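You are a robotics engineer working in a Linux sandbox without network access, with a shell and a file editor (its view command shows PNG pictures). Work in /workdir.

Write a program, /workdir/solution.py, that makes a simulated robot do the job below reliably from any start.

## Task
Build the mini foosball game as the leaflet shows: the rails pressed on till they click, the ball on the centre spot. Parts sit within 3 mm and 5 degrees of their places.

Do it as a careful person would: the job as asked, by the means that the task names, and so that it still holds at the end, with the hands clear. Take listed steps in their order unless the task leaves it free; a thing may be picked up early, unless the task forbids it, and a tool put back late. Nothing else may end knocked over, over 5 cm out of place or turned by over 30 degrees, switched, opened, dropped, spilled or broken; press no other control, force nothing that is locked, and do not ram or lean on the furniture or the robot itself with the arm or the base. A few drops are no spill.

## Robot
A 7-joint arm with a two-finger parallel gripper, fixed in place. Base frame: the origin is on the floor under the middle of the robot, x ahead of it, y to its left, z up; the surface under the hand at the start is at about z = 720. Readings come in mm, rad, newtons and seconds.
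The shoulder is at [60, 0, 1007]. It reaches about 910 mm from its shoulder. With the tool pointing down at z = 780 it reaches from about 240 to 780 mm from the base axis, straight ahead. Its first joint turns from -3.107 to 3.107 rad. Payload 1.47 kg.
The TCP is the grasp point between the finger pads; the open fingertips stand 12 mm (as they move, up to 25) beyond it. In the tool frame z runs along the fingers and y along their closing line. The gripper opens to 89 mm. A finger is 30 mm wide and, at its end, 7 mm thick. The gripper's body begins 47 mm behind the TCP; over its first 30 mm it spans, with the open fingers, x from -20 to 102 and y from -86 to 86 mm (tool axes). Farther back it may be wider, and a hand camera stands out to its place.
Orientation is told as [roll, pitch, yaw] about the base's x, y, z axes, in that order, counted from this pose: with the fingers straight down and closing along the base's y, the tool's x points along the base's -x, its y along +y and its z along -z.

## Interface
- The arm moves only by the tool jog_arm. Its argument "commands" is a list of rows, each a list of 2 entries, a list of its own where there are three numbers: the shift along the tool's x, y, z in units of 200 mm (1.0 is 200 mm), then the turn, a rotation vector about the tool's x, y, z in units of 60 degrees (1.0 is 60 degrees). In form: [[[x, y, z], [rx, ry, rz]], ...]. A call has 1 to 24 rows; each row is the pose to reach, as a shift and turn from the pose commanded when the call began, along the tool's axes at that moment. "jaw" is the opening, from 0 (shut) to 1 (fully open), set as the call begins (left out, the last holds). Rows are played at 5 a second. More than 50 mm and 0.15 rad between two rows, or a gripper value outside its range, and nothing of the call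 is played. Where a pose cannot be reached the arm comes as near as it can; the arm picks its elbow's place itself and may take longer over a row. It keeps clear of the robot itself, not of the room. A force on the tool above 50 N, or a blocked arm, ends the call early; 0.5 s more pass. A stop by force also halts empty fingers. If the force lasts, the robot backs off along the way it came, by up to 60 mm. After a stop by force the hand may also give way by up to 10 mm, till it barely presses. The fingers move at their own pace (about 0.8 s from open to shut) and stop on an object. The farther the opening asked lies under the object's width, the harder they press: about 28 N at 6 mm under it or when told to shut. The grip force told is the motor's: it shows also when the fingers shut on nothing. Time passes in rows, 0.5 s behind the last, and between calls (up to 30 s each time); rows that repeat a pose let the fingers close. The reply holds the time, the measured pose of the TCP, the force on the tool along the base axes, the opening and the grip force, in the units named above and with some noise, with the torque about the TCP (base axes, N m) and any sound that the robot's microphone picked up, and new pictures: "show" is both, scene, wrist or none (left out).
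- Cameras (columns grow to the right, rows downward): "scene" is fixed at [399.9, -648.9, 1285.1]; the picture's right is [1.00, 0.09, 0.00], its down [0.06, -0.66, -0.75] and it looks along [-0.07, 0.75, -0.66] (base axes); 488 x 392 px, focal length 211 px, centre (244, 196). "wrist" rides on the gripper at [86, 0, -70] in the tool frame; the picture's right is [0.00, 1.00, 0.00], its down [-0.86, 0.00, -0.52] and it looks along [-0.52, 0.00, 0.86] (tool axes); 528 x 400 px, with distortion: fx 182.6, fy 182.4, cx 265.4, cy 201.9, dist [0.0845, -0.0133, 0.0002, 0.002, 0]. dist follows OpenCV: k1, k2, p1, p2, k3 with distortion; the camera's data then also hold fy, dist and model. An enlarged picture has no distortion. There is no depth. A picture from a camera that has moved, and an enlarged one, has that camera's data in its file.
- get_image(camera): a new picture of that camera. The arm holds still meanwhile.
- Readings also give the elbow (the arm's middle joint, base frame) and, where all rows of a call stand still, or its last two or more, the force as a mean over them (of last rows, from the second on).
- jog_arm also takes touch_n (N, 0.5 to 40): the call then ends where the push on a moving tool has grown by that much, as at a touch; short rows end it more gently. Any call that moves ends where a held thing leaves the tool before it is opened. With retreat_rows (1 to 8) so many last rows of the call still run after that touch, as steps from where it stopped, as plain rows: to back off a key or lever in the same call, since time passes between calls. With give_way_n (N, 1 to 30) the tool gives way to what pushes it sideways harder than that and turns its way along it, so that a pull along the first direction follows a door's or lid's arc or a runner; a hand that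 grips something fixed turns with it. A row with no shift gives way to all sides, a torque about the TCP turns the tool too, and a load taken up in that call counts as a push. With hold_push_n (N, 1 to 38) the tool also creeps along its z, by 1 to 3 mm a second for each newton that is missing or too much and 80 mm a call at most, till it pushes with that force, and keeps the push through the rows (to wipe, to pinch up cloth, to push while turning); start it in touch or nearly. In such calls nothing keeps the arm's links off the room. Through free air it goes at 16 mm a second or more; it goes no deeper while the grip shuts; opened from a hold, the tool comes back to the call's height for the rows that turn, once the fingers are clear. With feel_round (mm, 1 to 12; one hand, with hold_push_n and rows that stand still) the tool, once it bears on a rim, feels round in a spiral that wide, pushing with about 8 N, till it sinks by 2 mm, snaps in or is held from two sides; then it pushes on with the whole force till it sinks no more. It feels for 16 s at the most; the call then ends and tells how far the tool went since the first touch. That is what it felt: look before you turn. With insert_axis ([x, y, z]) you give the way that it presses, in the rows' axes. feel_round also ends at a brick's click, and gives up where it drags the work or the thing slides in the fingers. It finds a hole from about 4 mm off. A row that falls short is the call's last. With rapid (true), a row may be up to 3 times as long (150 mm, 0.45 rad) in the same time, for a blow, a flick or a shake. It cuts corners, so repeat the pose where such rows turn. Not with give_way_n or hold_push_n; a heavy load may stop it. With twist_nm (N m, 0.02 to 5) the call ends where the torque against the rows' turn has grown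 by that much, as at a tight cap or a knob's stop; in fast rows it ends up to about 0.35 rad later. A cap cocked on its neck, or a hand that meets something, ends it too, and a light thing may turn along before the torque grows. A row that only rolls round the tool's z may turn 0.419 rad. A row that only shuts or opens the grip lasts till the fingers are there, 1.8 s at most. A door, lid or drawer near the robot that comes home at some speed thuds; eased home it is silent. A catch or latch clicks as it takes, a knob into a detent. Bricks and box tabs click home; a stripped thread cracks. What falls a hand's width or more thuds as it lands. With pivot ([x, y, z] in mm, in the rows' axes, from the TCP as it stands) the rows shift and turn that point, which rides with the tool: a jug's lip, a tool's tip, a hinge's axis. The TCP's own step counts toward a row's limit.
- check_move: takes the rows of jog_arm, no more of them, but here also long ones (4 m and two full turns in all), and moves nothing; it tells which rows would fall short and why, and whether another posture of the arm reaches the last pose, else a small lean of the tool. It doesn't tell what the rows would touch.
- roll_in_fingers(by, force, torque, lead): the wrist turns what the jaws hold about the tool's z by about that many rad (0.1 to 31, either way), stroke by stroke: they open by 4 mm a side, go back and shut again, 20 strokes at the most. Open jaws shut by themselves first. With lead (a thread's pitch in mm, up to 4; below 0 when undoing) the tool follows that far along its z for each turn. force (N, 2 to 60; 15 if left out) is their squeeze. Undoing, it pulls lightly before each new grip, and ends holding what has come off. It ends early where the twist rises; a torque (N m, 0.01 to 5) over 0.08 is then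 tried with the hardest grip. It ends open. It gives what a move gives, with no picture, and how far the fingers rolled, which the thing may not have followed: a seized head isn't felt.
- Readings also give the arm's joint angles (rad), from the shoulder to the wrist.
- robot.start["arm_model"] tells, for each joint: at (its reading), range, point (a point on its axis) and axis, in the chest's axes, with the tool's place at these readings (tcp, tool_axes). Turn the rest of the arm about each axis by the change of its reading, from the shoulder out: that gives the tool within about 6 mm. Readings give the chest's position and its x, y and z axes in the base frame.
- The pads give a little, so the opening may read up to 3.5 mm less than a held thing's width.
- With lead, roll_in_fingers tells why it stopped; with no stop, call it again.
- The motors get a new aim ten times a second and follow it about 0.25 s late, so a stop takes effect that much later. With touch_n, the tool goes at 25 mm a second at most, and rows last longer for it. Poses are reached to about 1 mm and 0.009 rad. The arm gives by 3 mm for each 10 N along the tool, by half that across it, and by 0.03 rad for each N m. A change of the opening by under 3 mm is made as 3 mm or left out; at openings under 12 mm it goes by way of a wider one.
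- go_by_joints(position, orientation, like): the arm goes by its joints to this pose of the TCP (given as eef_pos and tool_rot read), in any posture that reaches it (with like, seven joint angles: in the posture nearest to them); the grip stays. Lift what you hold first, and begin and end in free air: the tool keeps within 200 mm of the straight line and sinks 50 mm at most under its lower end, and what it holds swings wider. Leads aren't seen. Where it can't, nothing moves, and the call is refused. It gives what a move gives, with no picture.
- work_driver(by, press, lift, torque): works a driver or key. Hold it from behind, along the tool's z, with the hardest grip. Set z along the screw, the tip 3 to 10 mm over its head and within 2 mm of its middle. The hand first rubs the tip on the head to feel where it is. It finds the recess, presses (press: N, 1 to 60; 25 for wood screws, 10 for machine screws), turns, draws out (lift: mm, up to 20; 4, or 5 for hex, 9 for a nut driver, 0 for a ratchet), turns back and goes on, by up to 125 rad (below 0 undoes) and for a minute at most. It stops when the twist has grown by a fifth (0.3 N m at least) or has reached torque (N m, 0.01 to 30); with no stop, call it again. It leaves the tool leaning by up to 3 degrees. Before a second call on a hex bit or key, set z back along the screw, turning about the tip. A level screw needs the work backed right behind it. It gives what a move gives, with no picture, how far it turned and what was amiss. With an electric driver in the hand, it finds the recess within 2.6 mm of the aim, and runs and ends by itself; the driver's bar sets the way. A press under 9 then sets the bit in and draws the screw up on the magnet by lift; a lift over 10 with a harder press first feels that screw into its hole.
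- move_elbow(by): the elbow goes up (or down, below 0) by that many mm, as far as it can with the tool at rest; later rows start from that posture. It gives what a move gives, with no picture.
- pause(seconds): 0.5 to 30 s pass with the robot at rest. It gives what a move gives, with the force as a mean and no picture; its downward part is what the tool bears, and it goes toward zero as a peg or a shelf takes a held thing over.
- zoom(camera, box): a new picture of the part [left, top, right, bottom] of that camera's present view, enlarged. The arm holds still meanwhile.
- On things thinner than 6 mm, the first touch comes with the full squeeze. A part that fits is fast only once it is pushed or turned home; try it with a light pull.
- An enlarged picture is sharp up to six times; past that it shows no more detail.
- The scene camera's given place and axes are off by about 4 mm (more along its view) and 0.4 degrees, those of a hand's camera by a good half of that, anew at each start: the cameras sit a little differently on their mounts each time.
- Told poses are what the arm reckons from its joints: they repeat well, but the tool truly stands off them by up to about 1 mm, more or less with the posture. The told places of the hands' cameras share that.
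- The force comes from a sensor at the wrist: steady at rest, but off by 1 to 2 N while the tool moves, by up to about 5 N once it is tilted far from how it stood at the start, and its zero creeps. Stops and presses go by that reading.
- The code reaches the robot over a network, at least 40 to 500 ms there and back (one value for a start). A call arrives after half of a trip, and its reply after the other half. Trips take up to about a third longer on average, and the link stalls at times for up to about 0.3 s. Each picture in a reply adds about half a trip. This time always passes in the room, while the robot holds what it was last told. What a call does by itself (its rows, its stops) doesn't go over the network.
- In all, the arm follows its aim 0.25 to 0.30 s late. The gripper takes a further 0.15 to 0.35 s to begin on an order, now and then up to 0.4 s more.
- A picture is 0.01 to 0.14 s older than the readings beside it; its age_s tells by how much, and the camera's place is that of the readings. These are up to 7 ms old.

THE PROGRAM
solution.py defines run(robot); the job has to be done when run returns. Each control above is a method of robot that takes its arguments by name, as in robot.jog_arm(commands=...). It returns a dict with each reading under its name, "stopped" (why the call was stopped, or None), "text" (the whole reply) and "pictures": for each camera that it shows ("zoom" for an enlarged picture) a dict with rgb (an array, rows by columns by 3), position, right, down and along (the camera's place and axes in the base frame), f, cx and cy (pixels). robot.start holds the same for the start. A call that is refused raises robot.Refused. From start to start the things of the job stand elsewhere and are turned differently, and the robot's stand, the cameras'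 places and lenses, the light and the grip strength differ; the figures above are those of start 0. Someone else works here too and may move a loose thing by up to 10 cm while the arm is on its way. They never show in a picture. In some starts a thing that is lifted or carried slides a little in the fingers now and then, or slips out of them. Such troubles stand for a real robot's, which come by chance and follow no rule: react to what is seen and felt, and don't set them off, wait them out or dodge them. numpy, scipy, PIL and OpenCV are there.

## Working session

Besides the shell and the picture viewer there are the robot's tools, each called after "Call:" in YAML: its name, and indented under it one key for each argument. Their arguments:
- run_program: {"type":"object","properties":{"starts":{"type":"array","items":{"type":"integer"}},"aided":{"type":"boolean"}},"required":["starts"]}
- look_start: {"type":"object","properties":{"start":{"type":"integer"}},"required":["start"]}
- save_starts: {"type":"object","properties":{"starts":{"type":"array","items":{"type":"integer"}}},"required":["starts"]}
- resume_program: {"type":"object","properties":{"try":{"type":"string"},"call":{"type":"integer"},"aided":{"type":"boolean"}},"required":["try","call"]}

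Start 0 reads:
t: 0.0
eef_pos: [467.3, 223.3, 998.9]
tool_rot: [0.0, 0.0, 0.0]
force: [0.0, 0.0, 0.0]
wrist_torque: [0.0, 0.0, 0.0]
gripper_width: 88.8
finger_force: 0.1
joint angles: [0.496, -0.035, 0.007, 1.99, 0.0, 1.189, -2.639]
elbow: [97.0, 19.9, 1302.0]
chest position: [0.0, -0.0, 1007.0]
chest axes: [[1.0, -0.0002, 0.0], [0.0002, 1.0, 0.0], [0.0, 0.0, 1.0]]
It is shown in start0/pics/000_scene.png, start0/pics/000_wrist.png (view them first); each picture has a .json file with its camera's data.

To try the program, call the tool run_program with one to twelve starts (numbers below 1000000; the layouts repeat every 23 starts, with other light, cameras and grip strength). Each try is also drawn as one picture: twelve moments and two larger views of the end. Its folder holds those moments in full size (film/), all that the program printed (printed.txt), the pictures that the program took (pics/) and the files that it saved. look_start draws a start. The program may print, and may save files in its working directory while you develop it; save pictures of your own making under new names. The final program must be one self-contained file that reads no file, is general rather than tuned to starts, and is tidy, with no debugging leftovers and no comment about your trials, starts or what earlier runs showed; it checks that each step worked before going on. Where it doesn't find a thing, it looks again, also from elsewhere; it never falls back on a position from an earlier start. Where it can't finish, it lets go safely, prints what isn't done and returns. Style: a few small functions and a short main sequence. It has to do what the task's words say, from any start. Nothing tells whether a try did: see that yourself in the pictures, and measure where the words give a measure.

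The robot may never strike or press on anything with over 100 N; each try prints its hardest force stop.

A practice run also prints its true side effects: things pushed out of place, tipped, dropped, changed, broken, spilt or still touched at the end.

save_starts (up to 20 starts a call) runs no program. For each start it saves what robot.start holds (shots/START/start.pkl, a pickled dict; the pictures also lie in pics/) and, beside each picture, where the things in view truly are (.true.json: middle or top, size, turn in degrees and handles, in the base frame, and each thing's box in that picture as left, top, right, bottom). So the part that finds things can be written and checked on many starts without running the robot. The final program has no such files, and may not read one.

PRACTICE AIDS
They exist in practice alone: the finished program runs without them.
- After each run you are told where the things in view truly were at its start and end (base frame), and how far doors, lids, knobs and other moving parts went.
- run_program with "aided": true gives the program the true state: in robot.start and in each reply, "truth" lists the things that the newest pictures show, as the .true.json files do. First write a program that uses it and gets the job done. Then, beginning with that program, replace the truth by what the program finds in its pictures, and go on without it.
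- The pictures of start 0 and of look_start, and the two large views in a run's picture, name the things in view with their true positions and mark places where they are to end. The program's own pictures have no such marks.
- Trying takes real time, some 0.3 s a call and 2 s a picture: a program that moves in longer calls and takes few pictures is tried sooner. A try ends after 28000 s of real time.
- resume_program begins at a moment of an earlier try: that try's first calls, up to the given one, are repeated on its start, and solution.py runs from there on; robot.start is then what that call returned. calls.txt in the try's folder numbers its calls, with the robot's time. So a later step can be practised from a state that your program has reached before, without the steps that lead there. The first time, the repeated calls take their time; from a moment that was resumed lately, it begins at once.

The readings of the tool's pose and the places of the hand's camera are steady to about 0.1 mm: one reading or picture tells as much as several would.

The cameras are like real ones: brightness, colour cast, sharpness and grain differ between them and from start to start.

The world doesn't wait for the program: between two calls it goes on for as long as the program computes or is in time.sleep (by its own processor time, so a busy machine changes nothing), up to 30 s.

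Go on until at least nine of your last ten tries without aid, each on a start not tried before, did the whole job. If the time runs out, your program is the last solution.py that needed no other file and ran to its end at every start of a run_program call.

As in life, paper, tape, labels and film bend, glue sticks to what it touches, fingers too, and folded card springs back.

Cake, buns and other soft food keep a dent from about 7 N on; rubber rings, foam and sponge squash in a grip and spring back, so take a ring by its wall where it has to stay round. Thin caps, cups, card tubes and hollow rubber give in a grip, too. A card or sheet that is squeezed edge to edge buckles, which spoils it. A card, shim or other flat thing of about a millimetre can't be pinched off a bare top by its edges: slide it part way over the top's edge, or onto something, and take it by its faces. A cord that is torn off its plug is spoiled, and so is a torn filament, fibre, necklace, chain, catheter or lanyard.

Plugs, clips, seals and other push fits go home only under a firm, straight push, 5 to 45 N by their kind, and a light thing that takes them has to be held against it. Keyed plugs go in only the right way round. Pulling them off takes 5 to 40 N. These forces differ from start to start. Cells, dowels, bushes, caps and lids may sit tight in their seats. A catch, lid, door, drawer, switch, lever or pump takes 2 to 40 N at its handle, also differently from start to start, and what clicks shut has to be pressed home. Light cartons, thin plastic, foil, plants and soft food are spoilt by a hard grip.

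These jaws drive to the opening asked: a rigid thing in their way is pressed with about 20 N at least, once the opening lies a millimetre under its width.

```bash
cd /workdir; ls -laR . | head -50; cat start0/pics/*.json; nproc; free -g; python3 -c "import numpy, scipy, cv2, PIL; print(numpy.__version__, scipy.__version__, cv2.__version__, PIL.__version__)"
```

```text
.:
total 16
drwxr-xr-x  4 agent agent 4096 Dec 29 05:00 .
drwxr-xr-x 22 root  root  4096 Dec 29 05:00 ..
drwxr-xr-x  2 agent agent 4096 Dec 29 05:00 pics
drwxr-xr-x  3 agent agent 4096 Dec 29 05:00 start0

./pics:
total 8
drwxr-xr-x 2 agent agent 4096 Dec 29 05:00 .
drwxr-xr-x 4 agent agent 4096 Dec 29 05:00 ..

./start0:
total 12
drwxr-xr-x 3 agent agent 4096 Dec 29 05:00 .
drwxr-xr-x 4 agent agent 4096 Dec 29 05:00 ..
drwxr-xr-x 2 agent agent 4096 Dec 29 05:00 pics

./start0/pics:
total 692
drwxr-xr-x 2 agent agent   4096 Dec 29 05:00 .
drwxr-xr-x 3 agent agent   4096 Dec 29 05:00 ..
-rw-r--r-- 1 agent agent    196 Jan  1  1970 000_scene.json
-rw-r--r-- 1 agent agent 357555 Jan  1  1970 000_scene.png
-rw-r--r-- 1 agent agent    269 Jan  1  1970 000_wrist.json
-rw-r--r-- 1 agent agent 329609 Jan  1  1970 000_wrist.png
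{"position": [399.9, -648.9, 1285.1], "right": [0.9956, 0.0935, 0.0], "down": [0.0618, -0.6576, -0.7508], "along": [-0.0702, 0.7475, -0.6605], "f": 210.9, "cx": 244.0, "cy": 196.0, "age_s": 0.046}{"position": [382.3, 222.9, 1069.4], "right": [0.0022, 1.0, -0.0], "down": [0.8557, -0.0019, 0.5175], "along": [0.5175, -0.0012, -0.8557], "f": 182.6, "cx": 265.4, "cy": 201.9, "fy": 182.4, "dist": [0.0845, -0.0133, 0.0002, 0.002, 0], "model": "radial", "age_s": 0.043}2
               total        used        free      shared  buff/cache   available
Mem:               3           0           3           0           0           3
Swap:              0           0           0
2.3.5 1.16.1 4.12.0 12.3.0
```

View /workdir/start0/pics/000_scene.png

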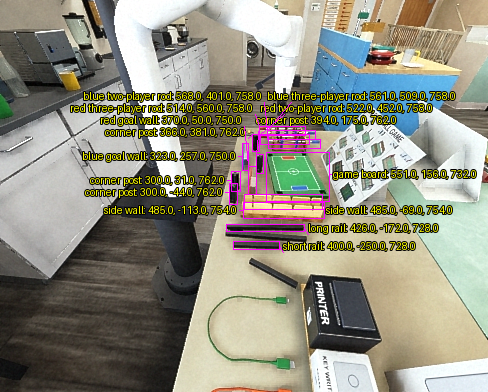

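View /workdir/start0/pics/000_wrist.png

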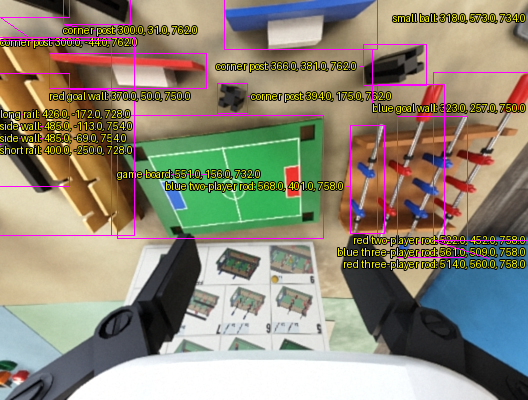

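Call:
save_starts:
  starts: [0,1,2,3,4,5,6,7,8,9,10,11,12,13,14,15,16,17,18,19]

```text
shots/0: start.pkl, pics/000_scene.true.json, pics/000_wrist.true.json
shots/1: start.pkl, pics/000_scene.true.json, pics/000_wrist.true.json
shots/2: start.pkl, pics/000_scene.true.json, pics/000_wrist.true.json
shots/3: start.pkl, pics/000_scene.true.json, pics/000_wrist.true.json
shots/4: start.pkl, pics/000_scene.true.json, pics/000_wrist.true.json
shots/5: start.pkl, pics/000_scene.true.json, pics/000_wrist.true.json
shots/6: start.pkl, pics/000_scene.true.json, pics/000_wrist.true.json
shots/7: start.pkl, pics/000_scene.true.json, pics/000_wrist.true.json
shots/8: start.pkl, pics/000_scene.true.json, pics/000_wrist.true.json
shots/9: start.pkl, pics/000_scene.true.json, pics/000_wrist.true.json
shots/10: start.pkl, pics/000_scene.true.json, pics/000_wrist.true.json
shots/11: start.pkl, pics/000_scene.true.json, pics/000_wrist.true.json
shots/12: start.pkl, pics/000_scene.true.json, pics/000_wrist.true.json
shots/13: start.pkl, pics/000_scene.true.json, pics/000_wrist.true.json
shots/14: start.pkl, pics/000_scene.true.json, pics/000_wrist.true.json
shots/15: start.pkl, pics/000_scene.true.json, pics/000_wrist.true.json
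shots/16: start.pkl, pics/000_scene.true.json, pics/000_wrist.true.json
shots/17: start.pkl, pics/000_scene.true.json, pics/000_wrist.true.json
shots/18: start.pkl, pics/000_scene.true.json, pics/000_wrist.true.json
shots/19: start.pkl, pics/000_scene.true.json, pics/000_wrist.true.json
```

Call:
save_starts:
  starts: [20,21,22]

```text
shots/20: start.pkl, pics/000_scene.true.json, pics/000_wrist.true.json
shots/21: start.pkl, pics/000_scene.true.json, pics/000_wrist.true.json
shots/22: start.pkl, pics/000_scene.true.json, pics/000_wrist.true.json
```

```bash
cd /workdir; ls shots/0 shots/0/pics; cat shots/0/pics/000_scene.true.json; echo; cat shots/0/pics/000_wrist.true.json; python3 -c "
import pickle
d=pickle.load(open('shots/0/start.pkl','rb'))
for k,v in d.items():
    if k!='pictures': print(k, v)
print({k:{kk:(vv if kk!='rgb' else vv.shape) for kk,vv in v.items()} for k,v in d['pictures'].items()})
"
```

```text
shots/0:
pics
start.pkl

shots/0/pics:
000_scene.json
000_scene.png
000_scene.true.json
000_wrist.json
000_wrist.png
000_wrist.true.json
{"time_s": 0.0, "things": [{"name": "game board", "centre": [551.0, 156.0, 732.0], "size": [344.0, 210.0, 24.0], "yaw": -83.0, "tilt": 0, "foot_top_z": [720.0, 744.0], "box": [266, 152, 329, 201]}, {"name": "corner post", "centre": [366.0, 381.0, 762.0], "size": [24.0, 24.0, 84.0], "yaw": -63.0, "tilt": 0, "foot_top_z": [720.0, 804.0], "box": [252, 134, 259, 151]}, {"name": "corner post", "centre": [300.0, 31.0, 762.0], "size": [24.0, 24.0, 84.0], "yaw": -37.0, "tilt": 0, "foot_top_z": [720.0, 804.0], "box": [231, 171, 240, 191]}, {"name": "corner post", "centre": [394.0, 175.0, 762.0], "size": [24.0, 24.0, 84.0], "yaw": 71.0, "tilt": 0, "foot_top_z": [720.0, 804.0], "box": [256, 154, 263, 173]}, {"name": "corner post",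 "centre": [300.0, -44.0, 762.0], "size": [24.0, 24.0, 84.0], "yaw": -98.0, "tilt": 0, "foot_top_z": [720.0, 804.0], "box": [229, 183, 237, 204]}, {"name": "side wall", "centre": [485.0, -69.0, 754.0], "size": [281.0, 6.0, 60.0], "yaw": 1.0, "tilt": 0, "foot_top_z": [724.0, 784.0], "box": [244, 194, 322, 209]}, {"name": "red goal wall", "centre": [370.0, 50.0, 750.0], "size": [161.0, 27.0, 60.0], "yaw": -90.0, "tilt": 0, "foot_top_z": [720.0, 780.0], "box": [248, 166, 256, 194]}, {"name": "side wall", "centre": [485.0, -113.0, 754.0], "size": [281.0, 6.0, 60.0], "yaw": 1.0, "tilt": 0, "foot_top_z": [724.0, 784.0], "box": [243, 202, 324, 218]}, {"name": "blue goal wall", "centre": [323.0, 257.0, 750.0], "size": [161.0, 27.0, 60.0], "yaw": -86.0, "tilt": 0, "foot_top_z": [720.0, 780.0], "box": [242, 143, 248, 170]}, {"name": "red two-player rod", "centre": [522.0, 452.0, 758.0], "size": [16.0, 273.0, 54.0], "yaw": -86.0, "tilt": 0, "foot_top_z": [731.0, 784.0], "box": [260, 134, 309, 144]}, {"name": "blue three-player rod", "centre": [561.0, 509.0, 758.0], "size": [16.0, 273.0, 54.0], "yaw": 94.0, "tilt": 0, "foot_top_z": [731.0, 784.0], "box": [267, 130, 315, 139]}, {"name": "red three-player rod", "centre": [514.0, 560.0, 758.0], "size": [16.0, 273.0, 54.0], "yaw": -86.0, "tilt": 0, "foot_top_z": [731.0, 784.0], "box": [259, 126, 305, 135]}, {"name": "blue two-player rod", "centre": [568.0, 401.0, 758.0], "size": [16.0, 273.0, 54.0], "yaw": 94.0, "tilt": 0, "foot_top_z": [731.0, 784.0], "box": [268, 139, 320, 148]}, {"name": "small ball", "centre": [318.0, 573.0, 734.0], "size": [20.0, 20.0, 20.0], "yaw": -109.0, "tilt": 0, "foot_top_z": [724.0, 744.0]}, {"name": "long rail", "centre": [426.0, -172.0, 728.0], "size": [268.0, 14.0, 16.0], "yaw": 4.0, "tilt": 0, "foot_top_z":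 [720.0, 736.0], "box": [226, 224, 304, 231]}, {"name": "short rail", "centre": [400.0, -250.0, 728.0], "size": [148.0, 14.0, 16.0], "yaw": 3.0, "tilt": 0, "foot_top_z": [720.0, 736.0], "box": [233, 241, 279, 249]}]}
{"time_s": 0.0, "things": [{"name": "game board", "centre": [551.0, 156.0, 732.0], "size": [344.0, 210.0, 24.0], "yaw": -83.0, "tilt": 0, "foot_top_z": [720.0, 744.0], "box": [117, 115, 323, 238]}, {"name": "corner post", "centre": [366.0, 381.0, 762.0], "size": [24.0, 24.0, 84.0], "yaw": -63.0, "tilt": 0, "foot_top_z": [720.0, 804.0], "box": [363, 44, 426, 85]}, {"name": "corner post", "centre": [300.0, 31.0, 762.0], "size": [24.0, 24.0, 84.0], "yaw": -37.0, "tilt": 0, "foot_top_z": [720.0, 804.0], "box": [63, -8, 130, 24]}, {"name": "corner post", "centre": [394.0, 175.0, 762.0], "size": [24.0, 24.0, 84.0], "yaw": 71.0, "tilt": 0, "foot_top_z": [720.0, 804.0], "box": [217, 83, 247, 113]}, {"name": "corner post", "centre": [300.0, -44.0, 762.0], "size": [24.0, 24.0, 84.0], "yaw": -98.0, "tilt": 0, "foot_top_z": [720.0, 804.0], "box": [-14, -10, 69, 17]}, {"name": "side wall", "centre": [485.0, -69.0, 754.0], "size": [281.0, 6.0, 60.0], "yaw": 1.0, "tilt": 0, "foot_top_z": [724.0, 784.0], "box": [-3, 37, 134, 235]}, {"name": "red goal wall", "centre": [370.0, 50.0, 750.0], "size": [161.0, 27.0, 60.0], "yaw": -90.0, "tilt": 0, "foot_top_z": [720.0, 780.0], "box": [49, 53, 206, 88]}, {"name": "side wall", "centre": [485.0, -113.0, 754.0], "size": [281.0, 6.0, 60.0], "yaw": 1.0, "tilt": 0, "foot_top_z": [724.0, 784.0], "box": [-13, 40, 111, 235]}, {"name": "blue goal wall", "centre": [323.0, 257.0, 750.0], "size": [161.0, 27.0, 60.0], "yaw": -86.0, "tilt": 0, "foot_top_z": [720.0, 780.0], "box": [224, -4, 377, 49]}, {"name": "red two-player rod", "centre": [522.0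, 452.0, 758.0], "size": [16.0, 273.0, 54.0], "yaw": -86.0, "tilt": 0, "foot_top_z": [731.0, 784.0], "box": [377, 84, 444, 242]}, {"name": "blue three-player rod", "centre": [561.0, 509.0, 758.0], "size": [16.0, 273.0, 54.0], "yaw": 94.0, "tilt": 0, "foot_top_z": [731.0, 784.0], "box": [397, 116, 467, 257]}, {"name": "red three-player rod", "centre": [514.0, 560.0, 758.0], "size": [16.0, 273.0, 54.0], "yaw": -86.0, "tilt": 0, "foot_top_z": [731.0, 784.0], "box": [433, 72, 543, 240]}, {"name": "blue two-player rod", "centre": [568.0, 401.0, 758.0], "size": [16.0, 273.0, 54.0], "yaw": 94.0, "tilt": 0, "foot_top_z": [731.0, 784.0], "box": [350, 125, 384, 233]}, {"name": "small ball", "centre": [318.0, 573.0, 734.0], "size": [20.0, 20.0, 20.0], "yaw": -109.0, "tilt": 0, "foot_top_z": [724.0, 744.0], "box": [542, 8, 550, 25]}, {"name": "long rail", "centre": [426.0, -172.0, 728.0], "size": [268.0, 14.0, 16.0], "yaw": 4.0, "tilt": 0, "foot_top_z": [720.0, 736.0], "box": [-12, 73, 69, 186]}, {"name": "short rail", "centre": [400.0, -250.0, 728.0], "size": [148.0, 14.0, 16.0], "yaw": 3.0, "tilt": 0, "foot_top_z": [720.0, 736.0], "box": [-10, 134, -4, 143]}]}stopped None
text t: 0.0
eef_pos: [467.3, 223.3, 998.9]
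tool_rot: [0.0, 0.0, 0.0]
force: [0.0, 0.0, 0.0]
wrist_torque: [0.0, 0.0, 0.0]
gripper_width: 88.8
finger_force: 0.1
joint angles: [0.496, -0.035, 0.007, 1.99, 0.0, 1.189, -2.639]
elbow: [97.0, 19.9, 1302.0]
chest position: [0.0, -0.0, 1007.0]
chest axes: [[1.0, -0.0002, 0.0], [0.0002, 1.0, 0.0], [0.0, 0.0, 1.0]]
t 0.0
eef_pos [467.3, 223.3, 998.9]
tool_rot [0.0, 0.0, 0.0]
force [0.0, 0.0, 0.0]
wrist_torque [0.0, 0.0, 0.0]
gripper_width 88.8
finger_force 0.1
joint angles [0.496, -0.035, 0.007, 1.99, 0.0, 1.189, -2.639]
elbow [97.0, 19.9, 1302.0]
chest position [0.0, -0.0, 1007.0]
chest axes [[1.0, -0.0002, 0.0], [0.0002, 1.0, 0.0], [0.0, 0.0, 1.0]]
arm_model {'at': [0.4955, -0.0356, 0.00628, 1.98915, 0.0, 1.18839, -2.63964], 'range': [[-3.05433, 3.05433], [-2.02458, 2.05949], [-3.05433, 3.05433], [-0.05236, 3.15905], [-3.05433, 3.05433], [-1.65806, 3.10669], [-3.05433, 3.05433]], 'point': [[60.0, 0.0, 0.0], [60.0, 0.0, 0.0], [50.8, -5.0, 292.8], [96.8, 20.3, 294.7], [400.7, 187.1, 238.6], [400.7, 187.1, 238.6], [467.3, 223.6, 141.6]], 'axis': [[0.0, 0.0, 1.0], [-0.4755, 0.8797, 0.0], [-0.0313, -0.0169, 0.9994], [-0.4811, 0.8767, -0.0002], [0.8133, 0.4462, -0.3735], [-0.4811, 0.8767, -0.0002], [-0.0003, -0.0004, -1.0]], 'slides': [False, False, False, False, False, False, False], 'tcp': [467.3, 223.5, -8.2], 'tool_axes': [[-1.0, 0.0001, 0.0003], [0.0001, 1.0, -0.0004], [-0.0003, -0.0004, -1.0]]}
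{'scene': {'position': array([ 399.9, -648.9, 1285.1]), 'right': array([0.9956, 0.0935, 0.    ]), 'down': array([ 0.0618, -0.6576, -0.7508]), 'along': array([-0.0702,  0.7475, -0.6605]), 'f': 210.9, 'cx': 244.0, 'cy': 196.0, 'age_s': 0.046, 'rgb': (392, 488, 3)}, 'wrist': {'position': array([ 382.3,  222.9, 1069.4]), 'right': array([ 0.0022,  1.    , -0.    ]), 'down': array([ 0.8557, -0.0019,  0.5175]), 'along': array([ 0.5175, -0.0012, -0.8557]), 'f': 182.6, 'cx': 265.4, 'cy': 201.9, 'fy': 182.4, 'dist': array([ 0.0845, -0.0133,  0.0002,  0.002 ,  0.    ]), 'model': 'radial', 'age_s': 0.043, 'rgb': (400, 528, 3)}}
```

```bash
cd /workdir; mkdir -p tmp; cat > tmp/mont.py <<'E'
import sys
from PIL import Image
def mont(files,out,cols,scale=1):
    ims=[Image.open(f).convert('RGB') for f in files]
    w=max(i.width for i in ims);h=max(i.height for i in ims)
    rows=(len(ims)+cols-1)//cols
    M=Image.new('RGB',(int(w*scale)*cols,int(h*scale)*rows))
    for k,i in enumerate(ims):
        M.paste(i.resize((int(i.width*scale),int(i.height*scale)),Image.LANCZOS),((k%cols)*int(w*scale),(k//cols)*int(h*scale)))
    M.save(out)
if __name__=='__main__':
    mont(sys.argv[4:],sys.argv[1],int(sys.argv[2]),float(sys.argv[3]))
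E
python3 tmp/mont.py tmp/a.png 2 2 shots/0/pics/000_scene.png shots/0/pics/000_wrist.png
python3 tmp/mont.py tmp/b.png 4 1 $(for i in 1 2 3 4 5 6 7 8 9 10 11 12; do echo shots/$i/pics/000_scene.png; done)
python3 tmp/mont.py tmp/c.png 4 1 $(for i in 1 2 3 4 5 6 7 8 9 10 11 12; do echo shots/$i/pics/000_wrist.png; done)

```

```text
(no output)
```

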